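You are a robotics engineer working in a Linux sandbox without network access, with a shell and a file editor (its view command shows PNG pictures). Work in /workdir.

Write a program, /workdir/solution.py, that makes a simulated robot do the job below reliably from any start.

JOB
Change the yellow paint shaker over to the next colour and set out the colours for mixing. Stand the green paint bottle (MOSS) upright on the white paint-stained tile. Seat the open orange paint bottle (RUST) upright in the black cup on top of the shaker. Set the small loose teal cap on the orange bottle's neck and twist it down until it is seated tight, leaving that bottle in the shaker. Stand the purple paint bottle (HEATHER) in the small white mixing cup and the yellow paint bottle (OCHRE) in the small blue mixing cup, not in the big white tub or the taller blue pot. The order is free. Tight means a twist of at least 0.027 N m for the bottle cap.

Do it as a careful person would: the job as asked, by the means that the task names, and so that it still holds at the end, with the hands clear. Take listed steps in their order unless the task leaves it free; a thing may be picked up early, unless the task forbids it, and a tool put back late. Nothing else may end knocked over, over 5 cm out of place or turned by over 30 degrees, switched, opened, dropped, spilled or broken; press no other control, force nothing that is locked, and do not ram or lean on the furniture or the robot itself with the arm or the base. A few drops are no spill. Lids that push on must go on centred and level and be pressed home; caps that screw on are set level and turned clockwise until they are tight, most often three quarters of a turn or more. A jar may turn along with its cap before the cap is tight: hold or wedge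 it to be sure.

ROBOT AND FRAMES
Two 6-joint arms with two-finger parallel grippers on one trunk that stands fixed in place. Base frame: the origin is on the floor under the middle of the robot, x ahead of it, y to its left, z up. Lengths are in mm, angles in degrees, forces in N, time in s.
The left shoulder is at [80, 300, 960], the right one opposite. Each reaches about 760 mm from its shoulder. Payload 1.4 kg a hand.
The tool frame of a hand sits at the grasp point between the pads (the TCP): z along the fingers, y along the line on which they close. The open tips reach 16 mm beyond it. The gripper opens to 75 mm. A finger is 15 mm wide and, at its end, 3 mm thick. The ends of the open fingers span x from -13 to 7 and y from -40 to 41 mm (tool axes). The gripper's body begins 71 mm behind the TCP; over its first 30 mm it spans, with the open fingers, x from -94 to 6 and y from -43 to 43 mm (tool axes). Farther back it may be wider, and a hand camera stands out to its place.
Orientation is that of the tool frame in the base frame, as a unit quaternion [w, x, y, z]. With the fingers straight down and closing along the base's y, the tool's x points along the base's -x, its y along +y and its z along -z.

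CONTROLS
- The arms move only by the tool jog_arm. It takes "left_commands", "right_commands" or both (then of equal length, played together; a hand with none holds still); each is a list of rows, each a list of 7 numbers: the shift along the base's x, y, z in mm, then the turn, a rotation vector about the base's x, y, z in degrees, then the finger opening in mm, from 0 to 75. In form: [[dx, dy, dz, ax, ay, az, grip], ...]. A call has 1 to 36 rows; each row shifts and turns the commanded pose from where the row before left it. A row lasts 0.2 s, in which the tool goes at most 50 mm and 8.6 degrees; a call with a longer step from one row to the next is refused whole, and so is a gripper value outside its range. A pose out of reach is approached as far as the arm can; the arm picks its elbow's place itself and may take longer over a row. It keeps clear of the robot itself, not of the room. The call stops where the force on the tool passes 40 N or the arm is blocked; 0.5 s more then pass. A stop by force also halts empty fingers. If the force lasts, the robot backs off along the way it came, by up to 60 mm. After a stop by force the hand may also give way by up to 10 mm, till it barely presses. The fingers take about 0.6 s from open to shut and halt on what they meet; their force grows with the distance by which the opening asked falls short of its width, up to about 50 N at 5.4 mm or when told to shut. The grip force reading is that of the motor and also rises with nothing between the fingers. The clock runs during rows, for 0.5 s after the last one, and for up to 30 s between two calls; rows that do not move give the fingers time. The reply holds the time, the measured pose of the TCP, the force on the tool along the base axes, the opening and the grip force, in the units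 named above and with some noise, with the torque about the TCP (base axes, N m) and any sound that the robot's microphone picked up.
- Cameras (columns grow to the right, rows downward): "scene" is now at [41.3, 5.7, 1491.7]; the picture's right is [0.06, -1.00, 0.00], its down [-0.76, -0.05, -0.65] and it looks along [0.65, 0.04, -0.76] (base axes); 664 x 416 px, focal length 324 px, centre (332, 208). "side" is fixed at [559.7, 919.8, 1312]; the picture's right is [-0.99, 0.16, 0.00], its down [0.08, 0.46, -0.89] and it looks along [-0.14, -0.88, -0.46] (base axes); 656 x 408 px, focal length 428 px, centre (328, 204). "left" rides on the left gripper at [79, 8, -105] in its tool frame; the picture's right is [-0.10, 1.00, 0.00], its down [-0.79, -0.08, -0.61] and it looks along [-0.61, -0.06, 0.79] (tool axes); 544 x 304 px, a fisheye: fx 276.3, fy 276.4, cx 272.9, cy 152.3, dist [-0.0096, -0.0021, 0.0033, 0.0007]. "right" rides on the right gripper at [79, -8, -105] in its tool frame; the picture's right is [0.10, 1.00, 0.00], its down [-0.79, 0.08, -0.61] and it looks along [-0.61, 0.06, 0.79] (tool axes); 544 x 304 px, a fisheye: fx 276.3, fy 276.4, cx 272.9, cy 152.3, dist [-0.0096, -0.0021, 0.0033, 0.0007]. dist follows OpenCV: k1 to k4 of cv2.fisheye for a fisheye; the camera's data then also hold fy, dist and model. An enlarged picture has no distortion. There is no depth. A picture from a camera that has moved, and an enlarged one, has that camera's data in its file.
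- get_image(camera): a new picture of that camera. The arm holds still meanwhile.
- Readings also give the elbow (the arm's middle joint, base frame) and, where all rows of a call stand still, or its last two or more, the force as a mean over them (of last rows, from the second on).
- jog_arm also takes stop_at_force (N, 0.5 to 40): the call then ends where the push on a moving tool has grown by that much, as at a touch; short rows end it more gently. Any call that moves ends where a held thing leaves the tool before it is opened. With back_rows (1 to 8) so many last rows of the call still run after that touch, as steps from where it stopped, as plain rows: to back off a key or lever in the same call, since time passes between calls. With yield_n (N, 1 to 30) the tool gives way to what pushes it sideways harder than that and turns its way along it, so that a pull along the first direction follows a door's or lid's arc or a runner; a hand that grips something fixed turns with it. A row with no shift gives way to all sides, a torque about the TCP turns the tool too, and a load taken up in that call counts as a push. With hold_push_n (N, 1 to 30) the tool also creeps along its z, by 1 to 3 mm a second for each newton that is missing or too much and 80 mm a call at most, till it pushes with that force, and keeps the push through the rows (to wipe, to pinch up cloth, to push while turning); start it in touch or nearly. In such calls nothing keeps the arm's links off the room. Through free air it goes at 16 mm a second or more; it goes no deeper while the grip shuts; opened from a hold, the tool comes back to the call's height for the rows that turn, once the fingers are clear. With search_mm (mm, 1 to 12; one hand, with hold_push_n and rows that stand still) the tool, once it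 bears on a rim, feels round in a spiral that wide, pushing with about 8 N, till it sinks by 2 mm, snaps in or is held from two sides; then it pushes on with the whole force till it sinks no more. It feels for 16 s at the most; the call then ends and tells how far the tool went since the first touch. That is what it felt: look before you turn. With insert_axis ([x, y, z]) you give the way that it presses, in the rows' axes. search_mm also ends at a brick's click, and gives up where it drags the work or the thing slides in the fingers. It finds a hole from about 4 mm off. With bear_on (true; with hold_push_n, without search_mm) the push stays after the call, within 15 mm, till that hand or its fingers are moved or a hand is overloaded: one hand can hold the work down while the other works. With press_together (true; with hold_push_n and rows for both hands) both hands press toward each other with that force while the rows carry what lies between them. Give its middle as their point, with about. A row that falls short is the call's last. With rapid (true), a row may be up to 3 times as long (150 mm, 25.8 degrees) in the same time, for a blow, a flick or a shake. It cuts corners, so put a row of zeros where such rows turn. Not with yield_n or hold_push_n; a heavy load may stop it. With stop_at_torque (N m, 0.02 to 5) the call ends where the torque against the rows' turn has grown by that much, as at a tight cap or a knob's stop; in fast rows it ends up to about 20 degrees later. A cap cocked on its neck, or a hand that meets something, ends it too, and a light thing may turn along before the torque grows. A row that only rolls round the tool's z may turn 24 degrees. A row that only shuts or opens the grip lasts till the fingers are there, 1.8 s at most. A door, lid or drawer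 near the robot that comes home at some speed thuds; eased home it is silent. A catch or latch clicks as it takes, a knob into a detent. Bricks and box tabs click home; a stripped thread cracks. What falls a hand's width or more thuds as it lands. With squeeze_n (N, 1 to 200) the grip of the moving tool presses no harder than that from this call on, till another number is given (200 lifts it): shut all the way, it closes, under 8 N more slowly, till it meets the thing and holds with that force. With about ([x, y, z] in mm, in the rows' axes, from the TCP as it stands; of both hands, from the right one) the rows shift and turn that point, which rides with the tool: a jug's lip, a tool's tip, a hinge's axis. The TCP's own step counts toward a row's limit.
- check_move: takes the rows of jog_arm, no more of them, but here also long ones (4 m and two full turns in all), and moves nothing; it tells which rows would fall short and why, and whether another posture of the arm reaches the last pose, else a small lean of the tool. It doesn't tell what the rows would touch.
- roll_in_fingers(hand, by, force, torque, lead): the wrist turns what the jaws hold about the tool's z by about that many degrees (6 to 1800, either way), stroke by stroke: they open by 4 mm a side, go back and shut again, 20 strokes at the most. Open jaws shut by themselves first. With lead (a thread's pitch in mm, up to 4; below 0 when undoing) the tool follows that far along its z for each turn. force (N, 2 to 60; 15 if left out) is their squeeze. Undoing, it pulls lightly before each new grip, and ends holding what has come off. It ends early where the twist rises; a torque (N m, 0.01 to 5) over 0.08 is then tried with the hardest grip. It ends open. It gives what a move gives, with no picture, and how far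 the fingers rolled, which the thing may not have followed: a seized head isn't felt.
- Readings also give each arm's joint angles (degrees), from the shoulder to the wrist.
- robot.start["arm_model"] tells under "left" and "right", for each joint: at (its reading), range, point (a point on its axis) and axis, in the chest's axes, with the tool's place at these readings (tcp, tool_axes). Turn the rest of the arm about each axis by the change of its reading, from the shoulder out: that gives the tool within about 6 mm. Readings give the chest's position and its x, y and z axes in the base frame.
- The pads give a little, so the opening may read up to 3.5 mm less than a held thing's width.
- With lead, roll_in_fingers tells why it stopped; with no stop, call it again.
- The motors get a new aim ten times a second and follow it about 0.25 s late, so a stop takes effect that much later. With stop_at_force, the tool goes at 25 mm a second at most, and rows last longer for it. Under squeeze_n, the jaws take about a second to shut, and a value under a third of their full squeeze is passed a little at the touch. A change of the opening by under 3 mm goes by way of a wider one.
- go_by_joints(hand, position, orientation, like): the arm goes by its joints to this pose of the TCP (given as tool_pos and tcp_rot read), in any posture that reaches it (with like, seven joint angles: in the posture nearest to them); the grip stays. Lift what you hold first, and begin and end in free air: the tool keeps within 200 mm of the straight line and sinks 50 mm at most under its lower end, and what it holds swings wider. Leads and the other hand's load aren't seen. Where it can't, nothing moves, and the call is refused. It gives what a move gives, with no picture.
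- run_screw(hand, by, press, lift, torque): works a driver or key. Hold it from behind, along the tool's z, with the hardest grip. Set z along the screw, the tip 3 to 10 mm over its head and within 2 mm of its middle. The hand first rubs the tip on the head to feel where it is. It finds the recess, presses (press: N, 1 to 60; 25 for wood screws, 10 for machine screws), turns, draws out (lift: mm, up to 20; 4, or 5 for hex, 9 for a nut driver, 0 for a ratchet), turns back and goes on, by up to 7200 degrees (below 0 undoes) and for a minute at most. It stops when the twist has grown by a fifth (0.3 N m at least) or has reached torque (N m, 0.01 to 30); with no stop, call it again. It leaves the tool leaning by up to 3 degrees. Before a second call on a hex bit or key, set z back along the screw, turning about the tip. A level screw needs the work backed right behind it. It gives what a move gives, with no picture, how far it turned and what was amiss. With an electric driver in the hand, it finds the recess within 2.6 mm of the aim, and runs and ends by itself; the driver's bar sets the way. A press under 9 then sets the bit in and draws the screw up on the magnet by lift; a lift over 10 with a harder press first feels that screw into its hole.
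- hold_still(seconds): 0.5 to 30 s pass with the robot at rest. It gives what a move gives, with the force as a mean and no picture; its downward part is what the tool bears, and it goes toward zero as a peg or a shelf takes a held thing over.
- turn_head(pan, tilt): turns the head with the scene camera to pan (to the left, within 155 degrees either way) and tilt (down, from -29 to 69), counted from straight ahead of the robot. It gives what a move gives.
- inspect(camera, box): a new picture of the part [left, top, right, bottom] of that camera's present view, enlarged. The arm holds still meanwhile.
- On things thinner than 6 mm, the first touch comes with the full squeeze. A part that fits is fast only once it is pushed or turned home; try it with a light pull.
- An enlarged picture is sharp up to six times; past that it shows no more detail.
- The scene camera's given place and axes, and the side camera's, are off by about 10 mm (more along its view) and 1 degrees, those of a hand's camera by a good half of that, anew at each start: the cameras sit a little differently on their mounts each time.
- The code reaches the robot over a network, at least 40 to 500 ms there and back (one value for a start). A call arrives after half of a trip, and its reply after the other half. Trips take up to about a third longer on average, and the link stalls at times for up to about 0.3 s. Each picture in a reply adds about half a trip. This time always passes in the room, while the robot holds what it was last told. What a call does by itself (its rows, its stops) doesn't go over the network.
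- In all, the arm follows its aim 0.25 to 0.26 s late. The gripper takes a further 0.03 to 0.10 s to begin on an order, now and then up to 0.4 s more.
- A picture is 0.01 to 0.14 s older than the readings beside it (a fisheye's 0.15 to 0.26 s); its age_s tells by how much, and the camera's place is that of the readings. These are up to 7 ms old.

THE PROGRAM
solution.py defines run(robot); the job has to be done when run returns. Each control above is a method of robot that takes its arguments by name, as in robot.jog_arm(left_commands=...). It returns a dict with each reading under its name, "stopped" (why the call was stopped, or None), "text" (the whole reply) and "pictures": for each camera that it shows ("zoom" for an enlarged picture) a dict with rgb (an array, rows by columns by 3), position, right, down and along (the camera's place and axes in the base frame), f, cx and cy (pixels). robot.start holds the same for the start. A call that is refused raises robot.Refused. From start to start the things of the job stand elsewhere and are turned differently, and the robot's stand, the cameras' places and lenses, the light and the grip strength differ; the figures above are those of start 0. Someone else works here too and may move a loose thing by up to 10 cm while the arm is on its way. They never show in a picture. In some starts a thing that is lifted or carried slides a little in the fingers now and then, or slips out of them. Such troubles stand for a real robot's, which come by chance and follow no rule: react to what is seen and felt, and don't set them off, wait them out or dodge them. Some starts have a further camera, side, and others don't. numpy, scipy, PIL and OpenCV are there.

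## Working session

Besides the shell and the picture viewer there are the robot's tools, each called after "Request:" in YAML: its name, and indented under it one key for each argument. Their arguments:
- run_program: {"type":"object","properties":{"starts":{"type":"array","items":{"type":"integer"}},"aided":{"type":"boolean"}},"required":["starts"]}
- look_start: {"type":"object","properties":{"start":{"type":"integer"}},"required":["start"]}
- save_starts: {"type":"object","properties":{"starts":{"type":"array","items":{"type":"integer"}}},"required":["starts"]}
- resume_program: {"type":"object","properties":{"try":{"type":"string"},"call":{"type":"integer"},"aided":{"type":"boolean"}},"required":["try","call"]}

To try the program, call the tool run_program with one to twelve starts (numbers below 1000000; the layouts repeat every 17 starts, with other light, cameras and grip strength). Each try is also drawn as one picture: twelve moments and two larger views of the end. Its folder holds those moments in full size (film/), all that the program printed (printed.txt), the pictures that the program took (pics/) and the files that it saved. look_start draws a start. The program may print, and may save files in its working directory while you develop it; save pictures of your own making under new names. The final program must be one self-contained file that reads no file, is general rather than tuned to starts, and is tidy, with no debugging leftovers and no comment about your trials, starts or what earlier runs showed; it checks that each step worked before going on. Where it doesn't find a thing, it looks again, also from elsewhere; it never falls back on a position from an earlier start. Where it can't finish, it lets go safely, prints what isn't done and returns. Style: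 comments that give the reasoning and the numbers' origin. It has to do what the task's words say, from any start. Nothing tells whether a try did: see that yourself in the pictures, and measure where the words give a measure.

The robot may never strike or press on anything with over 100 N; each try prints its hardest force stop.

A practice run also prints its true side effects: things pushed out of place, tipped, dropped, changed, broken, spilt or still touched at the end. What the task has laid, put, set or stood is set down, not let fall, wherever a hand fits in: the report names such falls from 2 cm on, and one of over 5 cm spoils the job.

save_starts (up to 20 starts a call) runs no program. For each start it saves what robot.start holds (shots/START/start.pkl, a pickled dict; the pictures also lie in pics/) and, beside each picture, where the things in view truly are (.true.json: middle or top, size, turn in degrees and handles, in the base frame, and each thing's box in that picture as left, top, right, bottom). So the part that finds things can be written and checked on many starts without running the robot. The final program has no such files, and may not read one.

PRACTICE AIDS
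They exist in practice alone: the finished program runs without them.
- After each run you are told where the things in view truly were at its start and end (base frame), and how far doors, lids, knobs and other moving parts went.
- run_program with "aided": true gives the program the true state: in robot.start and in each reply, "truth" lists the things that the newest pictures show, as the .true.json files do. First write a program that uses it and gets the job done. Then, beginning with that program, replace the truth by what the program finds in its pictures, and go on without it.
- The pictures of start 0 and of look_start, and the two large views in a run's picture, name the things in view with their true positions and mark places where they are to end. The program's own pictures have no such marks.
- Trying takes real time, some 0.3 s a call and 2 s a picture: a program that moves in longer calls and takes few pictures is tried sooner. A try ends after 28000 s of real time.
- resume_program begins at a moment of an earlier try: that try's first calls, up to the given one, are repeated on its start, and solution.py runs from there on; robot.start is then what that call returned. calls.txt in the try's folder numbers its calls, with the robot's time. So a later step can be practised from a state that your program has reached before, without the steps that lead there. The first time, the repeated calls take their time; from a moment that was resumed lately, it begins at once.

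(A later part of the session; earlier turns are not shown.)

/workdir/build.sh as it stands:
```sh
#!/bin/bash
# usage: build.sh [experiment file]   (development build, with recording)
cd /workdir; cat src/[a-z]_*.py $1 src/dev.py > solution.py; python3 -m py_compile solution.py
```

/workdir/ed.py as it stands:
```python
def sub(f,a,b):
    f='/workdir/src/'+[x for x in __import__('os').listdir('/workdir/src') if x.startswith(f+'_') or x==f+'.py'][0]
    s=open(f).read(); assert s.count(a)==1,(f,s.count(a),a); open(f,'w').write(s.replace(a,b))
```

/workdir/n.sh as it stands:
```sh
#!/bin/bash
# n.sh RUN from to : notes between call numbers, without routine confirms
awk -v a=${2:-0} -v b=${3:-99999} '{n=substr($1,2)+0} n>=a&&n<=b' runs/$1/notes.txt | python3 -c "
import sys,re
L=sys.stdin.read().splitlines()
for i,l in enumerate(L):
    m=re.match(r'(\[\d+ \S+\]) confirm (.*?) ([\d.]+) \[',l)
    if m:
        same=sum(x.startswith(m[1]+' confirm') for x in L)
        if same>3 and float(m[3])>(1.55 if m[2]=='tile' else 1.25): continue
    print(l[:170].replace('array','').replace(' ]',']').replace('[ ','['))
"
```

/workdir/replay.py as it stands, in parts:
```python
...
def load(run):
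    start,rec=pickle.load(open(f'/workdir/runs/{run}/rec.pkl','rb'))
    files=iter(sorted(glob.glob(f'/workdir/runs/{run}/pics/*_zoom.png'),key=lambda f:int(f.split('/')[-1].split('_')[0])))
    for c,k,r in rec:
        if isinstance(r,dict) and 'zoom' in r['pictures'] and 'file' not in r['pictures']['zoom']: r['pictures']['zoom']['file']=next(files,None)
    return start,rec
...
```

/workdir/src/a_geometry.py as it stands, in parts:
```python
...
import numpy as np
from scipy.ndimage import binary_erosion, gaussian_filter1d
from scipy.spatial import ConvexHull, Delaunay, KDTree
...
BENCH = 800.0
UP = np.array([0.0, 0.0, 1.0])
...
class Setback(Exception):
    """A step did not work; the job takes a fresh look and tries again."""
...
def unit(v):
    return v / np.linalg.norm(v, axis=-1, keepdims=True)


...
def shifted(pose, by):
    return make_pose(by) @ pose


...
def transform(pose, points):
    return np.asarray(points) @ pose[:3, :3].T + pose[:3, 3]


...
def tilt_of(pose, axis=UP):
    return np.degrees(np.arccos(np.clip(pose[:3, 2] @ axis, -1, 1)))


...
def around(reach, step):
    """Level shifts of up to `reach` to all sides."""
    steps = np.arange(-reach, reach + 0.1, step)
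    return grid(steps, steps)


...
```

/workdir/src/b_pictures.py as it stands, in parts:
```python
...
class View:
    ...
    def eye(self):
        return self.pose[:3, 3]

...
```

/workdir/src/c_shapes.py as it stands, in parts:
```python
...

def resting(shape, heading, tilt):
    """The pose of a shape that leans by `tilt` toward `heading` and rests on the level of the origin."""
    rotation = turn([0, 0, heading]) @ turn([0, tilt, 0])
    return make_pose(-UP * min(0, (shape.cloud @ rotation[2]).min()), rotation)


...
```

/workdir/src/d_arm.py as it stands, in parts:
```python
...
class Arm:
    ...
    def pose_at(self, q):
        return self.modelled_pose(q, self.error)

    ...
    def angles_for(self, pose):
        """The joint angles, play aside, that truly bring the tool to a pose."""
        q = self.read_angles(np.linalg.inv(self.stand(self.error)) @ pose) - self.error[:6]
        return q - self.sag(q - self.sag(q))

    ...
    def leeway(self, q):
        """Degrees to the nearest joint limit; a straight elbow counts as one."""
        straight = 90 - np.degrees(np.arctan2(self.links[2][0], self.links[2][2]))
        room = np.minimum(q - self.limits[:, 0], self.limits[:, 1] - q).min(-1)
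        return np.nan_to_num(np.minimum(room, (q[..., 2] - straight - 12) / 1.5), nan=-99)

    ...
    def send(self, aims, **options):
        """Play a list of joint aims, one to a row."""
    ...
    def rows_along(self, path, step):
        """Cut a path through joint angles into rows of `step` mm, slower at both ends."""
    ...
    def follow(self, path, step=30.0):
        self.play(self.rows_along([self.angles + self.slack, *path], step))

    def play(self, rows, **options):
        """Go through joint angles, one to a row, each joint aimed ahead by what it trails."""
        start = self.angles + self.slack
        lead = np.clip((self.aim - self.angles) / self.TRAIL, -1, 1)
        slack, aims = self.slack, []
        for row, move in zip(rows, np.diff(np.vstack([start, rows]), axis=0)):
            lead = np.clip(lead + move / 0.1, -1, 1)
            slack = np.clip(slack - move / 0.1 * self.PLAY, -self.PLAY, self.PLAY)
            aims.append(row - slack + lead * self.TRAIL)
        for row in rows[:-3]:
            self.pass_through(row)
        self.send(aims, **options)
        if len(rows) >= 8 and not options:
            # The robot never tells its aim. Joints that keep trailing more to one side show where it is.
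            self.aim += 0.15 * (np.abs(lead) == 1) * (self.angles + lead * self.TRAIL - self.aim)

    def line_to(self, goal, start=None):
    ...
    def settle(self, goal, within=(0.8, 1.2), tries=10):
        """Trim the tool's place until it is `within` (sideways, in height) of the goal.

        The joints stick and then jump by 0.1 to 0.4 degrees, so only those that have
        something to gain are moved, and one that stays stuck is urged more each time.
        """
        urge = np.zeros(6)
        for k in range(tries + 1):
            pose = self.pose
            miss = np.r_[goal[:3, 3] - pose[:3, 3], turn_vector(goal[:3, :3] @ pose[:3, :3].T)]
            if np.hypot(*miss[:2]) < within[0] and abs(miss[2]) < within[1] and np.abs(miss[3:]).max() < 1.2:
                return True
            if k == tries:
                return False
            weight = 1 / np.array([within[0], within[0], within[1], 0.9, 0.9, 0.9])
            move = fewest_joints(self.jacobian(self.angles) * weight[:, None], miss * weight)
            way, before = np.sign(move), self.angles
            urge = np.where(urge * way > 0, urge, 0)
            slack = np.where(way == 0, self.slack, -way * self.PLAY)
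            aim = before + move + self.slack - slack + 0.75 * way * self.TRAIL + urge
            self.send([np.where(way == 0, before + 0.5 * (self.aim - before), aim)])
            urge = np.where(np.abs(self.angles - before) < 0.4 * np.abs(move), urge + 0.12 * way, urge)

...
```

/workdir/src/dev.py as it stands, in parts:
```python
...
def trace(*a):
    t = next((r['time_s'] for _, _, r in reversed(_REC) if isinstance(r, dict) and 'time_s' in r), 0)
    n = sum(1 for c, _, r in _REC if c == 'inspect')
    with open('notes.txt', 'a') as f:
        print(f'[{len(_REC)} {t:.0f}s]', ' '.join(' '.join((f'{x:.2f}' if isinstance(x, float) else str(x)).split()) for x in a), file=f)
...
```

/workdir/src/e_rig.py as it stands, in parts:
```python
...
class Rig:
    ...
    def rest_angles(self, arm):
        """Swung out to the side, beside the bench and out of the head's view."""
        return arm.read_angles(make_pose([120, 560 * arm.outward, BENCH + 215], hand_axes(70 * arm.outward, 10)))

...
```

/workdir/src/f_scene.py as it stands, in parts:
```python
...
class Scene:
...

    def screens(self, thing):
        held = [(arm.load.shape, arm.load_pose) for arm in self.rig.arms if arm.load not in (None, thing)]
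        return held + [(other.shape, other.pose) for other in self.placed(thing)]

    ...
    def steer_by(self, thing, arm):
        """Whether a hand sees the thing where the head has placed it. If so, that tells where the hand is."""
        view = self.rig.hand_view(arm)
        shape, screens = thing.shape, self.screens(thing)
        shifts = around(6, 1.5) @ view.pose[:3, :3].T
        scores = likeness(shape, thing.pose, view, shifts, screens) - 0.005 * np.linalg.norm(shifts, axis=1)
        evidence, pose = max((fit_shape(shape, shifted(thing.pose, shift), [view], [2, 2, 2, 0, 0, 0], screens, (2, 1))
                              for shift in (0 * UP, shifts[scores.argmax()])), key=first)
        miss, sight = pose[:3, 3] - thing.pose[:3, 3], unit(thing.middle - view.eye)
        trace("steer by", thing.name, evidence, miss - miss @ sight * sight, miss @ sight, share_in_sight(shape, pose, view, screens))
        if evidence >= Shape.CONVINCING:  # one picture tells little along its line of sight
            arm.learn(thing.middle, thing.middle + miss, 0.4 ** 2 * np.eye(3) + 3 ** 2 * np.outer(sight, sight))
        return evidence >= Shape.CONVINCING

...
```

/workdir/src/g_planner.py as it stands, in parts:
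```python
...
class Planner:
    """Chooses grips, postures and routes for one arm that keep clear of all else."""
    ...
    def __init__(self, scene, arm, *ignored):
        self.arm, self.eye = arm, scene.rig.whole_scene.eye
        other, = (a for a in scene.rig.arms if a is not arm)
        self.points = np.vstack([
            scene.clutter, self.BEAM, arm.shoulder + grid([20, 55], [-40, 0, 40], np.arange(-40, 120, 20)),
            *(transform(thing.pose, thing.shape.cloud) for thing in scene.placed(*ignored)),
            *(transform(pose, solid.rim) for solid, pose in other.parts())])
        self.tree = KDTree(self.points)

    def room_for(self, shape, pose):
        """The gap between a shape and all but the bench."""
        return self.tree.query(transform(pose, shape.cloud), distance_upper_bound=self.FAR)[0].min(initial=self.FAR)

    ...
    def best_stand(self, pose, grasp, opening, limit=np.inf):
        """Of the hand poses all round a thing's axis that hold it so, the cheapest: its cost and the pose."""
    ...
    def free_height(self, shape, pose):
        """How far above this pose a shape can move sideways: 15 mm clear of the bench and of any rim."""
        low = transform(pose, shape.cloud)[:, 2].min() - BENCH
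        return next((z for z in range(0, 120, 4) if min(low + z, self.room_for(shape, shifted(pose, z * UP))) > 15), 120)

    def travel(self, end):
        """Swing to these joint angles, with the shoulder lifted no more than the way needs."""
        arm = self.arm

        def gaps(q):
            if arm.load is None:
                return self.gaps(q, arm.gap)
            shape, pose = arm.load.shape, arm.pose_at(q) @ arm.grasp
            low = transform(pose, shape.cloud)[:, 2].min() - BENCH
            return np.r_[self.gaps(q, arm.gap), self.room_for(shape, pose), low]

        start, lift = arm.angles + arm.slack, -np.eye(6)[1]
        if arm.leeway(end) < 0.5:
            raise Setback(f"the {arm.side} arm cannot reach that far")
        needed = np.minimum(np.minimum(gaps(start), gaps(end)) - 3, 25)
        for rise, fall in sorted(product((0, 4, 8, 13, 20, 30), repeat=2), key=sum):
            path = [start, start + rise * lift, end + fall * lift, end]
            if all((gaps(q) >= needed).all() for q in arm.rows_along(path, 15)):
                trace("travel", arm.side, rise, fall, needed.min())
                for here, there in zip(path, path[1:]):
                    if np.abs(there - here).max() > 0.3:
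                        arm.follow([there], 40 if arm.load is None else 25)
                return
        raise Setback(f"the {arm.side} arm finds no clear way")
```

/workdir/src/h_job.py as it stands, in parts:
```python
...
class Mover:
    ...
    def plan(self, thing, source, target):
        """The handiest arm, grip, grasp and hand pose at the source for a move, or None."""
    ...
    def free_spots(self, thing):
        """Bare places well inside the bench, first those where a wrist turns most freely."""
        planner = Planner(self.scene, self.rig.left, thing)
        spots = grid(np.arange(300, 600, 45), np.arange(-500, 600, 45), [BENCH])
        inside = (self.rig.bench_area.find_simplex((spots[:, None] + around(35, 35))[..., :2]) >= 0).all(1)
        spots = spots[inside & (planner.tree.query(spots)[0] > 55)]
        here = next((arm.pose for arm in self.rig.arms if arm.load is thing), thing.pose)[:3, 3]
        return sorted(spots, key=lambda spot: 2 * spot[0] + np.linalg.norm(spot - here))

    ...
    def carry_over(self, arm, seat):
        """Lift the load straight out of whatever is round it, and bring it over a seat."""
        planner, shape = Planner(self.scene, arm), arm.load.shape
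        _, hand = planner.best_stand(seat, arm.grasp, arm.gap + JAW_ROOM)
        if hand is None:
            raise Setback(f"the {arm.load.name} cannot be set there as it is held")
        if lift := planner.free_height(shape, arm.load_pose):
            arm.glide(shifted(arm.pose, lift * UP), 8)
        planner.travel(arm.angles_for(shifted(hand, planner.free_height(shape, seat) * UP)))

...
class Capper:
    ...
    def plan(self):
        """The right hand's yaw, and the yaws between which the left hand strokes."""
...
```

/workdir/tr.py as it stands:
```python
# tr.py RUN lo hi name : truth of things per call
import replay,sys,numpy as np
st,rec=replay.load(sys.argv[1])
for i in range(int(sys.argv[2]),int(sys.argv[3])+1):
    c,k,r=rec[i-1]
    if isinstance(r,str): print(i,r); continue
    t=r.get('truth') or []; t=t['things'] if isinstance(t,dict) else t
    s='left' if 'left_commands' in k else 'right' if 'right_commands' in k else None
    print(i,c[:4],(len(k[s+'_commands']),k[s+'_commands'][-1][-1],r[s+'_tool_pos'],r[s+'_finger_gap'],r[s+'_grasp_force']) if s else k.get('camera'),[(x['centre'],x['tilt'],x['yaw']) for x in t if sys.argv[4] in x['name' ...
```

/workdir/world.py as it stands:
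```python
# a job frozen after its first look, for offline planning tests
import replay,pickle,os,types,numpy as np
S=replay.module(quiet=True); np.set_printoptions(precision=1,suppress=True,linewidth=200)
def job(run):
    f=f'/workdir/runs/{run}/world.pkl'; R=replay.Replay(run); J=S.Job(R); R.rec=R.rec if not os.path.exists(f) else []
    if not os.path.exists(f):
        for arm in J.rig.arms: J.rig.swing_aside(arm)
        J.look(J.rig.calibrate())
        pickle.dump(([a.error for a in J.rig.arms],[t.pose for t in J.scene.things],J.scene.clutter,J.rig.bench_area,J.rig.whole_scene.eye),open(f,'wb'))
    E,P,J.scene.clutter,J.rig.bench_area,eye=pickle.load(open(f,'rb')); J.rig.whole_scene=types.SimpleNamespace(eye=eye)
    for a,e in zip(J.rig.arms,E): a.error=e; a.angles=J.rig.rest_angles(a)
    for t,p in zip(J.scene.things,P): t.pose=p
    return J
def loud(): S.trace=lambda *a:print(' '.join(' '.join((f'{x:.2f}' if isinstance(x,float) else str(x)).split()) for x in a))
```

```bash
cd /workdir; ./n.sh 015_start10 278 400 | cut -c1-170; grep -h "steer by\|reg " runs/015*/notes.txt | cut -d']' -f2- | sed 's/steer by //; s/ bottle//' | tr '\n' ';' | cut -c1-7000
```

```text
[278 422s] travel right 0 4 9.65
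[279 425s] STOPPED stopped in row 8 (right hand): the held thing left the tool; the commanded pose is now the measured one
[279 425s] SETBACK the right arm stopped in row 8 (right hand): the held thing left the tool; the commanded pose is now the measured one
[281 428s] travel right 0 0 25.00
[283 433s] TRUTH bottle[521,-220,813]t90y178
[288 433s] seek yellow bottle [0.93 1.79 1.79 1.55 1.79] (([519.25, -247.76, 812.54]), 90)
[288 433s] STEP stand the yellow bottle in the blue cup
[288 433s] plan yellow bottle inf None
[288 433s] plan yellow bottle 3.57 ('right', (61, 6.5, 17.3), 38, 30)
[288 433s] plan yellow bottle inf None
[288 433s] plan yellow bottle inf None
[288 433s] plan yellow bottle inf None
[288 433s] plan yellow bottle inf None
[288 433s] plan yellow bottle 5.45 ('right', (61, 6.5, 17.3), 60, -45)
[288 433s] plan yellow bottle 4.24 ('right', (34, 6.5, 25), 90, -1)
[288 433s] travel right 0 0 25.00
[291 448s] TRUTH cap[522,-192,813]t90y178
[291 448s] confirm yellow bottle 1.75 [0.12 -0.06 0.] 90.00 1.00
[292 448s] reg right [-0.76 0.76 -1.02]
[292 448s] steer by yellow bottle 1.75 [0.72 -0.17 0.05] -0.96 1.00
[294 451s] reg right [0.14 0.17 -0.01]
[294 451s] steer by yellow bottle 1.69 [0.22 -0.08 -0.01] -0.29 1.00
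[302 460s] gripped yellow bottle [-1.2 -2.22 -1.67] 24.30
[303 460s] TRUTH bottle[519,-220,812]t90y178 cap[520,-192,812]t90y178
[303 460s] in hand yellow bottle 1.62 [-0.16 -0.22 -0.14] 0.46 24.30
[304 462s] travel right 0 0 9.37
[306 465s] TRUTH bottle[368,-120,829]t89y-106 cap[348,-100,829]t89y-107
[306 465s] in hand yellow bottle 1.56 [-0.01 0.02 -0.07] 0.07 24.30
[307 466s] come to 16 [-0.49 -0.54 15.26]
[308 468s] come to 11 [1.51 1.16 12.02]
[309 468s] TRUTH bottle[371,-118,826]t89y-114 cap[351,-98,826]t89y-114
[309 468s] in hand yellow bottle 1.60 [0.01 0.01 0.05] 0.03 24.30
[311 470s] come to 4 [-0.62 -0.26 2.88]
[312 472s] come to 1 [0.12 0.28 1.68]
[314 476s] travel right 0 0 25.00
[316 483s] TRUTH bottle[367,-122,813]t90y-136
[321 483s] STEP stand the yellow bottle in the blue cup
[321 483s] plan yellow bottle 5.45 ('right', (61, 6.5, 17.3), 60, -45)
[321 483s] travel right 0 0 25.00
[324 494s] TRUTH cap[348,-102,813]t90y-136
[324 494s] confirm yellow bottle out of sight
[325 494s] reg right [1.88 -0.3 0.86]
[325 494s] steer by yellow bottle 1.82 [-0.4 -0.56 0.05] -0.05 1.00
[327 496s] reg right [-1.04 0.51 0.65]
[327 496s] steer by yellow bottle 1.84 [0.17 -0.26 0.06] -0.27 1.00
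[329 501s] gripped yellow bottle [0.34 -2.22 -1.35] 16.30
[330 501s] TRUTH bottle[366,-124,813]t90y-136 cap[347,-103,813]t90y-136
[330 501s] in hand yellow bottle 1.83 [-0.36 -0.26 -0.68] 0.24 16.30
[331 503s] travel right 4 4 8.72
[335 512s] TRUTH bottle[625,-270,884]t0y159 cap[625,-270,913]t0y159
[335 512s] confirm blue cup 1.48 [-0.04 0.01 0.] 0.00 0.92
[336 512s] TRUTH cap[625,-270,912]t0y159
[336 512s] reg right [-0.13 -2.47 -0.95]
[336 512s] steer by blue cup 1.55 [0.01 0.17 0.04] 0.33 0.88
[337 512s] in hand yellow bottle 1.73 [-0.46 -0.06 0.03] 0.66 16.30
[341 517s] come to 48 [-1.78 -0.54 45.51]
[343 520s] come to 11 [-2.03 0.77 8.43]
[344 520s] TRUTH bottle[624,-266,846]t0y159 cap[624,-266,875]t0y159
[344 520s] in hand yellow bottle 1.45 [0.88 0.39 -0.] 0.93 16.30
[345 520s] reg right [-0.12 0.73 0.14]
[345 520s] steer by blue cup 1.45 [-0.03 0.15 -0.07] -0.25 0.87
[352 527s] come to 4 [1.01 -0.03 5.31]
[353 529s] come to 1 [0.32 -0.05 0.9]
[355 533s] travel right 0 0 25.00
[357 537s] TRUTH bottle[626,-268,838]t0y159 cup[627,-267,821]t0y-59
 reg left [ 0.31 -0.36 0.96]; green 1.68 [-0.13 0.18 -0.34] -0.85 0.93; reg left [-0.05 0.28 0.19]; green 1.56 [ 0.04 0.11 -0.03] -0.54 0.92; reg left [-0.2 -0.24 -0.36]; tile 1.96 [-0.09 0.03 -0.1 ] -1.12 0.89; reg left [-0.04 0.47 0.1 ]; tile 1.94 [-0.13 -0.13 -0.25] -0.96 0.89; reg left [-0.01 0.16 0.09]; orange 1.41 [-0.11 -0.2 -0.17] -0.15 1.00; reg left [-0.16 -0.15 -0.49]; orange 1.35 [ 0.04 -0.15 0.12] -0.11 1.00; reg left [ 0.01 0.02 -0.01]; shaker 1.69 [-0.04 0.15 -0.12] -0.16 1.00; reg left [-0.29 -0.14 -0.12]; shaker 1.69 [ 0.11 0.26 -0.01] -0.04 0.94; reg left [0.74 0.4 0.85]; cap 1.81 [-0.38 -0.06 -0.59] -0.36 1.00; reg left [-0.13 -0.16 -0.13]; cap 1.71 [-0.01 0.14 -0.1 ] 0.32 1.00; reg left [-0.18 0.27 -0.64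]; orange 1.68 [ 0.11 -0.01 0.14] -0.66 0.92; reg left [-0.1 0.12 0.27]; orange 1.65 [-0.02 0.02 -0.05] -0.57 0.90; reg right [-0.1 -1.49 -0.48]; orange 1.38 [ 0.46 -0.01 0.52] -0.30 0.57; reg failed right; orange 1.38 [ 0.31 -0.26 1.04] -0.04 0.70; reg left [0.13 0.4 0.36]; orange 1.80 [-0.86 -1.01 -0.17] -1.32 0.76; reg left [-0.51 -0.8 -0.09]; orange 1.72 [-0.65 -0.83 0.04] -1.59 0.77; reg right [1.33 0.47 3.19]; purple 1.60 [-0.43 0.43 -0.63] -0.02 1.00; reg right [-0.39 0.65 -0.27]; purple 1.62 [0.06 0.03 0.09] -0.60 1.00; reg right [-0.57 0.03 -1.68]; white cup 1.42 [0.32 0.15 0.29] -1.18 0.75; reg right [-0.05 0.28 -0.06]; white cup 1.44 [0.12 0. 0.15] -1.79 0.64; reg right [ 0.81 -0.2 1.83]; yellow 1.55 [-0.5 0.29 -0.55] -0.39 1.00; reg right [-0.19 0.12 0.14]; yellow 1.57 [-0.06 0.17 -0.03] -0.64 1.00; reg right [-0.76 0.76 -1.02]; yellow 1.75 [ 0.72 -0.17 0.05] -0.96 1.00; reg right [ 0.14 0.17 -0.01]; yellow 1.69 [ 0.22 -0.08 -0.01] -0.29 1.00; reg right [ 1.88 -0.3 0.86]; yellow 1.82 [-0.4 -0.56 0.05] -0.05 1.00; reg right [-1.04 0.51 0.65]; yellow 1.84 [ 0.17 -0.26 0.06] -0.27 1.00; reg right [-0.13 -2.47 -0.95]; blue cup 1.55 [0.01 0.17 0.04] 0.33 0.88; reg right [-0.12 0.73 0.14]; blue cup 1.45 [-0.03 0.15 -0.07] -0.25 0.87; reg left [ 0.69 -0.4 1.36]; green 1.62 [-0.17 0.15 -0.36] -0.62 0.93; reg left [-0.33 0.18 -0.33]; green 1.52 [ 0.01 -0.06 0.09] -0.22 0.92; reg left [ 0.47 -0.11 0.47]; tile 1.88 [0.05 0.22 0.1 ] 0.91 0.90; reg left [0.01 0.28 0.07]; tile 1.90 [0.12 0.03 0.19] 0.88 0.90; reg left [0.19 0.54 0.3 ]; orange 1.40 [-0.08 -0.05 -0.15] 0.26 1.00; reg left [ 0.06 -0.55 -0.33]; orange 1.29 [0.02 0.16 0.09] -0.32 1.00; reg left [ 0.04 0.19 -0.21]; shaker 1.77 [ 0.13 -0.04 0.14] 0.78 0.96; reg left [-0.11 -0.63 0.07]; shaker 1.67 [0.18 0.18 0.12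] 0.65 0.94; reg left [1.05 0.48 1.28]; cap 1.72 [-0.49 -0.07 -0.76] 0.25 1.00; reg left [-0.79 -0.15 -0.32]; cap 1.48 [ 0.03 0.19 -0.02] 0.92 1.00; reg left [-0.66 0.45 -1.29]; orange 1.49 [ 0.13 -0.14 0.22] -0.31 0.93; reg left [ 0.23 -0.38 -0.17]; orange 1.53 [-0.05 0.01 -0.06] -0.60 0.91; reg right [1.31 1.38 0.71]; orange 1.35 [ 0.04 0.03 -0.18] -1.42 0.40; reg right [ 0.03 -0.09 -0.17]; orange 1.55 [ 0.07 0.03 -0.12] 0.64 0.62; reg left [0.51 0.22 1.21]; orange 1.59 [-0.98 -0.52 -0.57] -2.26 0.79; reg left [-0.65 -0.26 -0.51]; orange 1.45 [-0.47 -0.31 -0.17] -1.57 0.75; reg right [-0.74 -0.73 0.57]; purple 1.57 [-0.05 0.28 -0.18] -0.08 1.00; reg right [-0. 0.88 -0.44]; purple 1.55 [ 0. -0.15 0.08] -0.22 1.00; reg right [-1.77 0.59 -2.11]; white cup 1.50 [0.54 0.24 0.42] -0.86 0.81; reg right [-0.14 -0.15 -0.69]; white cup 1.48 [0.32 0.08 0.36] -1.47 0.66; reg right [ 1.81 -0.97 2.78]; yellow 1.57 [-0.58 0.34 -0.74] -0.78 1.00; reg right [-0.05 0.45 0.46]; yellow 1.52 [-0.1 -0.02 -0.17] -0.86 1.00; reg right [-0.64 -0.13 -0.48]; blue cup 1.38 [ 0.14 -0.18 0.06] 0.53 0.82; reg right [-0.27 -0.23 0.15]; blue cup 1.39 [ 0.08 -0.22 -0.01] 0.56 0.65; reg left [ 0.11 -0.21 0.79]; green 1.59 [-0.03 0.15 -0.15] -1.00 0.93; reg left [-0.58 -0.18 0.07]; green 1.53 [0.1 0.09 0.13] -0.78 0.92; reg left [-0.26 0.37 0.23]; tile 1.86 [0.13 0.61 0.29] 0.90 0.90; reg left [-0.07 0.35 0.05]; tile 1.88 [0.13 0.57 0.31] 0.89 0.90; reg left [0.71 0.56 0.76]; orange 1.47 [-0.21 -0.13 -0.34] -0.60 1.00; reg left [-0.04 -0.05 -0.12]; orange 1.38 [ 0.01 -0.08 0.04] -0.15 1.00; reg left [-0.3 0.14 -0.55]; shaker 1.65 [0.21 0.08 0.17] -0.08 0.99; reg left [ 0.26 0.22 -0.17]; shaker 1.66 [0.07 0.03 0.07] -0.11 0.95; reg left [ 0.14 -0.28 0.75]; cap 1.73 [-0.14 0.3 -0.31] -0.47 1.00; reg left [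 0.05 0.14 -0.08]; cap 1.62 [-0.01 0.17 -0.12] 0.51 1.00; reg left [-0.04 0.29 -0.86]; orange 1.52 [ 0.2 -0.02 0.25] -0.94 0.93; reg left [0.06 0.04 0.05]; orange 1.50 [0.09 0.05 0.11] -0.77 0.89; reg right [-0.71 -0.87 -0.86]; orange 1.48 [ 0.29 -0.06 0.59] -0.84 0.76; reg failed right; orange 1.44 [-0.14 -0.07 0.09] -0.42 0.69; reg left [-0.14 0.07 1.24]; orange 1.61 [0.49 0.55 0.15] -0.60 0.74; reg left [ 0.3 0.45 -0.23]; orange 1.52 [0.44 0.4 0.38] -0.00 0.72; reg right [1.16 0.4 1.88]; purple 1.67 [-0.27 0.21 -0.39] -1.06 1.00; reg right [-0.1 0.28 -0.19]; purple 1.61 [ 0.06 -0. 0.1 ] -0.94 1.00; reg right [-0.12 -0.19 -0.6 ]; white cup 1.58 [ 0.06 -0.08 0.07] -0.26 0.81; reg right [0.08 0.13 0.02]; white cup 1.48 [ 0.05 -0.2 0.09] -1.57 0.67; reg right [ 0.18 -0.17 0.71]; yellow 1.59 [-0.19 0.29 -0.16] -1.21 1.00; reg right [-0.12 0.13 0.27]; yellow 1.54 [-0.02 0.14 0.03] -1.25 1.00; reg right [ 0.09 -0.15 -0.15]; blue cup 1.39 [ 0. -0.15 -0.04] 0.25 0.77; reg right [ 0.05 -0.1 0.34]; blue cup 1.33 [ 0.05 -0.33 -0.04] 0.07 0.68;
```

```bash
cd /workdir; grep -h gripped runs/015*/notes.txt | cut -d']' -f2- | tr '\n' ';'; python3 - <<'E'
import replay
st,rec=replay.load('015_start10')
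for i in [295,296,297,298,299,300,301,302,328,329,331]:
    c,k,r=rec[i-1]; print(i,len(k['right_commands']),[round(x,1) for x in k['right_commands'][-1]],r['right_tool_pos'],r['right_joint angles'],r['right_force'])
print(rec[278][2]['text'][:600])
E
./n.sh 015_start10 262 279 | cut -c1-150; python3 tr.py 015_start10 276 280 bottle -250
```

```text
 gripped green bottle [ 1.78 -0.78 0.78] 24.30; gripped orange bottle [0.31 0.04 0.73] 24.30; gripped cap [-0.11 0.76 0.23] 16.70; gripped purple bottle [ 3.11 -0.08 0.55] 16.70; gripped yellow bottle [ 3. -0.81 0.38] 16.70; gripped yellow bottle [-1.2 -2.22 -1.67] 24.30; gripped yellow bottle [ 0.34 -2.22 -1.35] 16.30; gripped green bottle [1.41 0.11 0.16] 24.20; gripped orange bottle [0.75 0.3 0.24] 23.90; gripped cap [-0.73 0.06 -0.2 ] 16.60; gripped purple bottle [-0.04 -0.01 -0.74] 16.10; gripped yellow bottle [ 3.34 -0.36 -0.51] 16.90; gripped green bottle [ 0.73 0.1 -0.49] 24.40; gripped orange bottle [ 1.53 0.2 -0.27] 24.10; gripped cap [-0.25 -0.07 0.78] 16.80; gripped purple bottle [-1.9 -0.42 0.36] 16.80; gripped yellow bottle [ 1.77 -0.53 -0.22] 16.50;295 7 [0.2, -0.0, -1.3, 0.0, 0.0, -0.0, 40.0] [518.6, -222.0, 823.3] [15.8, 44.5, 0.0, 79.6, 47.7, 92.9, -72.7] [-0.7, -0.2, 1.0]
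296 1 [1.7, 1.2, 1.2, -0.0, -0.5, 0.1, 40.0] [520.1, -220.0, 821.9] [16.1, 44.7, 0.0, 79.7, 47.1, 93.0, -72.7] [5.3, 0.9, 0.4]
297 1 [-0.7, 0.9, 0.3, -0.2, 0.1, 0.1, 40.0] [518.5, -220.2, 820.0] [16.2, 44.7, 0.0, 80.1, 46.9, 93.1, -72.7] [-5.0, -2.1, 0.3]
298 1 [1.9, 1.3, 1.7, 0.2, -0.8, -0.3, 40.0] [519.3, -220.0, 819.0] [16.1, 44.6, 0.0, 80.5, 46.1, 93.0, -72.4] [3.8, 1.2, -1.0]
299 1 [-1.7, -0.2, 1.9, -0.1, 0.4, 0.1, 40.0] [515.6, -221.2, 818.7] [16.1, 44.6, 0.0, 80.5, 47.1, 93.1, -72.4] [-1.0, -0.3, -1.7]
300 1 [3.4, 1.0, 1.7, 0.2, -0.8, 0.0, 40.0] [521.1, -219.5, 821.7] [16.1, 44.6, 0.0, 79.8, 46.6, 93.1, -72.4] [4.9, 1.5, 0.3]
301 1 [-4.3, -1.2, -3.1, -0.2, 0.8, 0.0, 40.0] [519.4, -220.5, 820.5] [16.1, 44.7, 0.0, 80.1, 46.6, 93.2, -72.4] [1.0, 1.2, 1.1]
302 2 [0.0, 0.0, 0.0, 0.0, 0.0, 0.0, 0.0] [518.1, -221.2, 819.0] [16.1, 44.6, 0.0, 80.5, 46.4, 93.3, -72.4] [2.3, -0.4, 0.7]
328 6 [0.5, -0.6, -1.3, 0.0, 0.0, -0.0, 32.3] [348.1, -101.7, 822.8] [54.2, 33.6, 0.0, 109.6, 43.3, 118.8, -78.5] [-0.4, 2.0, 3.0]
329 2 [0.0, 0.0, 0.0, 0.0, 0.0, 0.0, 0.0] [346.4, -104.0, 820.5] [54.2, 34.1, 0.0, 109.7, 43.6, 118.8, -78.4] [-1.5, -2.6, 0.9]
331 5 [0.0, -0.1, 1.4, -0.0, -0.0, -0.0, 0.0] [345.7, -105.3, 833.0] [54.2, 32.3, 0.0, 109.0, 46.5, 118.8, -78.4] [0.9, 0.8, -1.9]
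time_s: 424.7
left_tool_pos: [118.8, 561.6, 1013.9]
left_tcp_rot: [0.067, -0.572, 0.816, 0.051]
left_force: [0.3, 0.0, 0.9]
left_ft_torque: [0.0, -0.03, -0.03]
left_finger_gap: 23.6
left_grasp_force: 0.1
left_joint angles: [-76.7, 0.2, 0.0, 95.8, 74.3, 89.3, -6.6]
left_elbow: [65.0, 320.2, 1223.8]
right_tool_pos: [590.4, -266.5, 936.3]
right_tcp_rot: [0.343, -0.013, 0.939, 0.013]
right_force: [3.1, -0.5, 1.0]
right_ft_torque: [0.06, -0.04, -0.02]
right_finger_gap: 0.0
right_grasp_force: 7.0
right_joint angles: [3.6, 32.2, 0.0, 79.5, 28.2, 90.4, 1.9]
right_elbow: [220.0, -290.1, 1182.9]
right j
[262 406s] TRUTH bottle[569,-365,838]t0y-90 cup[571,-365,821]t0y-1
[267 406s] STEP stand the yellow bottle in the blue cup
[267 406s] plan yellow bottle 3.53 ('right', (61, 6.5, 17.3), 38, 10)
[267 406s] travel right 0 0 25.00
[270 412s] TRUTH cap[569,-365,867]t0y-90 cap[517,150,929]t0y-101
[270 412s] confirm yellow bottle 1.56 [-0.03 -0. 0.] 0.00 1.00
[271 412s] reg right [0.81 -0.2 1.83]
[271 412s] steer by yellow bottle 1.55 [-0.5 0.29 -0.55] -0.39 1.00
[273 415s] reg right [-0.19 0.12 0.14]
[273 415s] steer by yellow bottle 1.57 [-0.06 0.17 -0.03] -0.64 1.00
[276 421s] gripped yellow bottle [3. -0.81 0.38] 16.70
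[277 421s] TRUTH bottle[480,-260,835]t1y-90 cap[480,-259,863]t1y-90
[277 421s] in hand yellow bottle 1.61 [-0.32 -1.33 -0.57] 1.51 16.70
[278 422s] travel right 0 4 9.65
[279 425s] STOPPED stopped in row 8 (right hand): the held thing left the tool; the commanded pose is now the measured one
[279 425s] SETBACK the right arm stopped in row 8 (right hand): the held thing left the tool; the commanded pose is now the measured one
276 jog_ (2, 0.0, [477.9, -258.5, 867.9], 16.7, 13.8) [([480.0, -260.0, 835.0], 1, -90.0), ([480.0, -259.0, 863.0], 1, -90.0)]
277 insp right [([480.0, -260.0, 835.0], 1, -90.0), ([480.0, -259.0, 863.0], 1, -90.0)]
278 jog_ (5, 0.0, [475.9, -258.4, 881.4], 16.7, 13.3) [([477.0, -259.0, 848.0], 1, -90.0), ([477.0, -259.0, 876.0], 1, -90.0)]
279 jog_ (9, 0.0, [590.4, -266.5, 936.3], 0.0, 7.0) [([521.0, -220.0, 813.0], 90, 178.0)]
280 jog_ (2, 30.0, [589.4, -266.5, 935.3], 30.0, 0.1) [([521.0, -220.0, 813.0], 90, 178.0)]
```

```bash
cd /workdir; cat > /tmp/e5.py <<'E'
import sys; sys.path.insert(0,'/workdir')
from ed import sub
sub('d','''        self.send(aims, **options)
        if len(rows) >= 8 and not options:
            # The robot never tells its aim. Joints that keep trailing more to one side show where it is.
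            self.aim += 0.15 * (np.abs(lead) == 1) * (self.angles + lead * self.TRAIL - self.aim)
''','''        goal = rows[-1] - slack
        self.send(aims if options else [*aims, *self.eased(aims[-1], goal)], **options)
        if len(rows) >= 8 and not options:
            # The robot never tells its aim. Joints that keep ending to one side show where it is.
            self.aim += 0.15 * (np.abs(lead) == 1) * (self.angles - goal)

    @staticmethod
    def eased(aim, goal):
        """Two last aims: a joint left straining against its friction would slip on later."""
        return [aim, goal + 0.3 * (aim - goal)]
''')
sub('d','''            aim = before + move + self.slack - slack + 0.75 * way * self.TRAIL + urge
            self.send([np.where(way == 0, before + 0.5 * (self.aim - before), aim)])
''','''            wanted = before + move + self.slack - slack
            aim = wanted + np.where(way == 0, 0.5 * (self.aim - before), 0.85 * way * self.TRAIL + urge)
            self.send([aim, *self.eased(aim, wanted)])
''')
s=open('/workdir/src/g_planner.py').read()
a=s.index('    def travel(')
s=s[:a]+'''    def passage(self, end):
        """A test for the postures on the way to `end`: all gaps, the load's too, are 25 mm or as at the ends."""
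        arm = self.arm

        def gaps(q):
            if arm.load is None:
                return self.gaps(q, arm.gap)
            shape, pose = arm.load.shape, arm.pose_at(q) @ arm.grasp
            return np.r_[self.gaps(q, arm.gap), self.room_for(shape, pose), height_of(shape, pose)]

        if arm.leeway(end) < 0.5:
            raise Setback(f"the {arm.side} arm cannot reach that far")
        needed = np.minimum(np.minimum(gaps(arm.angles + arm.slack), gaps(end)) - 3, 25)
        return lambda q: arm.leeway(q) > 0 and (gaps(q) >= needed).all()

    def travel(self, end):
        """Swing to these joint angles, with the shoulder lifted no more than the way needs."""
        arm, is_clear = self.arm, self.passage(end)
        start, lift = arm.angles + arm.slack, -np.eye(6)[1]
        for rise, fall in sorted(product((0, 4, 8, 13, 20, 30), repeat=2), key=sum):
            path = [start, start + rise * lift, end + fall * lift, end]
            if all(map(is_clear, arm.rows_along(path, 15))):
                trace("travel", arm.side, rise, fall)
                for here, there in zip(path, path[1:]):
                    if np.abs(there - here).max() > 0.3:
                        arm.follow([there], 40 if arm.load is None else 18)
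                return
        raise Setback(f"the {arm.side} arm finds no clear way")

    def low_road(self, end):
        """A path that keeps the load low and goes round things rather than over them, so that
        it would fall little and on nothing; None if the arm has no such path."""
        arm, is_clear, start = self.arm, self.passage(end), self.arm.angles + self.arm.slack
        here, there = arm.pose_at(np.array([start, end]))[:, :3, 3]
        roads = [(np.inf, None)]
        for bulge in (0, -40, 40, -80, 80):
            count = 3 + int(max(np.linalg.norm(there - here) + abs(bulge), 2 * np.abs(end - start).max()) / 15)
            part = np.linspace(0, 1, count)[:, None]
            hands = arm.pose_at(start + part * (end - start))
            aside = bulge * np.sin(np.pi * part) * unit(np.cross(UP, there - here))
            hands[:, :3, 3] = here + part * (there - here) + aside
            level = np.array([height_of(arm.load.shape, hand @ arm.grasp) for hand in hands])
            heights = level.copy()
            for k in range(1, count - 1):
                heights[k] = next((z for z in range(16, 200, 10)
                                   if is_clear(arm.angles_for(shifted(hands[k], (z - level[k]) * UP)))), np.inf)
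            if np.isfinite(heights).all() and (bulge == 0 or self.scene.well_inside(hands[1:-1, :3, 3]).all()):
                # It climbs one station early, and does not dip for fewer than four.
                heights[1:-1] = grey_closing(maximum_filter1d(heights, 3), 5)[1:-1]
                hands[:, 2, 3] += heights - level
                cost = np.linalg.norm(np.diff(hands[:, :3, 3], axis=0), axis=1) @ (heights[1:] + heights[:-1] + 50)
                roads.append((cost, arm.angles_for(hands)))
        return next(path for _, path in sorted(roads, key=first) if path is None
                    or (arm.leeway(path[1:]).min() > 0.4 and all(map(is_clear, arm.rows_along(path, 8)))))

    def carry(self, end):
        path = self.low_road(end)
        trace("carry", None if path is None else np.array([(self.arm.pose_at(q) @ self.arm.grasp)[:3, 3] - BENCH * UP for q in path[::2]]).round().astype(int).tolist())
        if path is None:
            self.travel(end)
        else:
            self.arm.follow(path[1:], 14)
'''
open('/workdir/src/g_planner.py','w').write(s)
sub('g','''        self.arm, self.eye = arm, scene.rig.whole_scene.eye''','''        self.scene, self.arm, self.eye = scene, arm, scene.rig.whole_scene.eye''')
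sub('g','''        low = transform(pose, shape.cloud)[:, 2].min() - BENCH
        return next((z for z in range(0, 120, 4) if min(low + z, self.room_for(shape, shifted(pose, z * UP))) > 15), 120)''',
'''        return next((z for z in range(0, 120, 4)
                     if min(height_of(shape, pose) + z, self.room_for(shape, shifted(pose, z * UP))) > 15), 120)''')
sub('c','''def resting(''','''def height_of(shape, pose):
    """Of a shape's lowest point, over the bench."""
    return transform(pose, shape.cloud)[:, 2].min() - BENCH


def resting(''')
sub('a','import binary_erosion, gaussian_filter1d','import binary_erosion, gaussian_filter1d, grey_closing, maximum_filter1d')
sub('h','''        planner.travel(arm.angles_for(shifted(hand, planner.free''','''        planner.carry(arm.angles_for(shifted(hand, planner.free''')
sub('h','''        inside = (self.rig.bench_area.find_simplex((spots[:, None] + around(35, 35))[..., :2]) >= 0).all(1)
        spots = spots[inside & (''','''        spots = spots[self.scene.well_inside(spots) & (''')
sub('f','''    def screens(self, thing):''','''    def well_inside(self, places):
        """Which places are 35 mm or more within the part of the bench that is known."""
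        return (self.rig.bench_area.find_simplex((places[:, None] + around(35, 35))[..., :2]) >= 0).all(1)

    def screens(self, thing):''')
E
python3 /tmp/e5.py; ./build.sh; cat > t_carry.py <<'E'
import sys,time
from world import *
for run in sys.argv[1:]:
    J=job(run); sc=J.scene; M=J.mover
    for th,ho in ((sc.green,sc.tile),(sc.orange,sc.shaker),(sc.cap,sc.orange),(sc.purple,sc.white_cup),(sc.yellow,sc.blue_cup)):
        t=time.time(); arm,grip,grasp,hand=M.plan(th,th.pose,ho.seat); t1=time.time()-t
        src=th.pose; th.pose=None; arm.load,arm.grasp,arm.gap=th,grasp,grip.width
        t=time.time(); pl=S.Planner(sc,arm); arm.angles=arm.angles_for(S.shifted(hand,pl.free_height(th.shape,src)*S.UP))
        _,h2=pl.best_stand(ho.seat,grasp,arm.gap+15); p=pl.low_road(arm.angles_for(S.shifted(h2,pl.free_height(th.shape,ho.seat)*S.UP)))
        print(th.name[:6],tuple(grip)[:2],round(180-S.tilt_of(grasp)),f'{t1:.1f}s {time.time()-t:.1f}s',None if p is None else ' '.join('%d,%d,%d'%tuple((arm.pose_at(q)@grasp)[:3,3]-800*S.UP) for q in p[::2]))
        arm.load=None; th.pose=ho.seat; arm.angles=J.rig.rest_angles(arm)
E
export OMP_NUM_THREADS=1; python3 t_carry.py 014_start2 014_start6 > /tmp/o1 2>&1 & python3 t_carry.py 014_start3 015_start7 >/tmp/o2 2>&1; wait; cat /tmp/o1 /tmp/o2
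```

```text
green  (34, 6.5) 38 0.2s 0.6s 517,145,89 528,169,96 538,193,86 546,217,66 550,240,26 551,264,26 548,287,26 541,310,26 531,332,26 518,355,26 505,378,22
orange (34, 6.5) 38 0.2s 0.5s 495,238,15 499,219,56 503,201,76 508,182,96 512,163,96 516,145,90
cap (11.7, 6.5) 38 0.2s 0.5s 458,246,15 467,230,26 476,215,36 485,199,66 494,184,116 503,168,146 512,153,156
purple (61, 6.5) 38 0.4s 0.2s 471,-404,16 483,-420,56 496,-437,56 509,-454,56
yellow (61, 6.5) 38 0.5s 0.2s 472,-264,16 486,-242,16 499,-221,16 513,-199,16 526,-178,16 540,-156,56 553,-135,56
green  (34, 6.5) 38 0.3s 0.7s 515,144,89 494,161,96 475,179,86 457,197,56 442,217,26 429,237,26 419,259,26 412,283,26 407,307,26 405,333,26 404,359,26 404,386,22
orange (34, 6.5) 38 0.2s 0.5s 515,237,15 515,216,66 515,196,86 515,175,96 514,155,96
cap (11.7, 6.5) 38 0.2s 0.5s 455,245,15 464,229,26 474,214,36 483,199,66 492,183,116 501,168,146 510,152,156
purple (61, 6.5) 38 0.3s 0.3s 471,-404,15 496,-402,16 520,-400,16 545,-398,16 570,-396,16 595,-393,56 620,-391,56
yellow (61, 6.5) 38 0.3s 0.2s 472,-264,15 494,-256,16 517,-248,16 540,-240,56 563,-232,56 586,-225,51
green  (34, 6.5) 38 0.3s 0.6s 517,159,89 512,185,96 506,212,86 501,238,56 496,265,26 491,291,26 485,318,26 480,344,26 475,370,26 469,397,22
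orange (34, 6.5) 38 0.1s 0.4s 549,296,15 543,273,16 538,250,46 533,228,66 528,205,86 522,183,96 517,160,89
cap (11.7, 6.5) 38 0.2s 0.5s 455,257,15 464,242,16 474,227,36 483,212,76 493,197,116 503,182,146 512,167,156
purple (61, 6.5) 38 0.3s 0.2s 493,-387,15 516,-386,16 538,-385,56 560,-384,56 582,-383,56
yellow (61, 6.5) 60 0.2s 0.2s 489,-248,15 516,-244,16 542,-240,16 568,-236,16 595,-231,16 621,-227,16 648,-223,16 674,-219,56 701,-215,56 727,-211,50
green  (34, 6.5) 38 0.2s 0.7s 514,137,89 505,161,96 496,186,86 490,210,56 485,233,26 484,257,26 486,280,26 491,303,26 499,326,26 509,349,26 522,371,26 535,394,22
orange (34, 6.5) 38 0.2s 0.5s 573,307,15 553,292,16 534,276,16 519,259,16 508,241,16 502,221,46 501,198,76 505,175,96 511,150,96
cap (11.7, 6.5) 38 0.2s 0.5s 457,238,15 465,223,26 474,207,46 483,192,76 492,177,116 501,161,146 510,146,156
purple (61, 6.5) 38 0.2s 0.2s 462,-408,15 487,-415,16 513,-423,16 538,-431,16 564,-439,56 589,-446,56 614,-454,51
yellow (61, 6.5) 38 0.5s 0.2s 465,-268,15 479,-246,16 492,-224,16 505,-201,16 519,-179,16 532,-157,56 546,-135,56 559,-112,51
```

```bash
cd /workdir; cp solution.py old/sol_016.py
```

```text
(no output)
```

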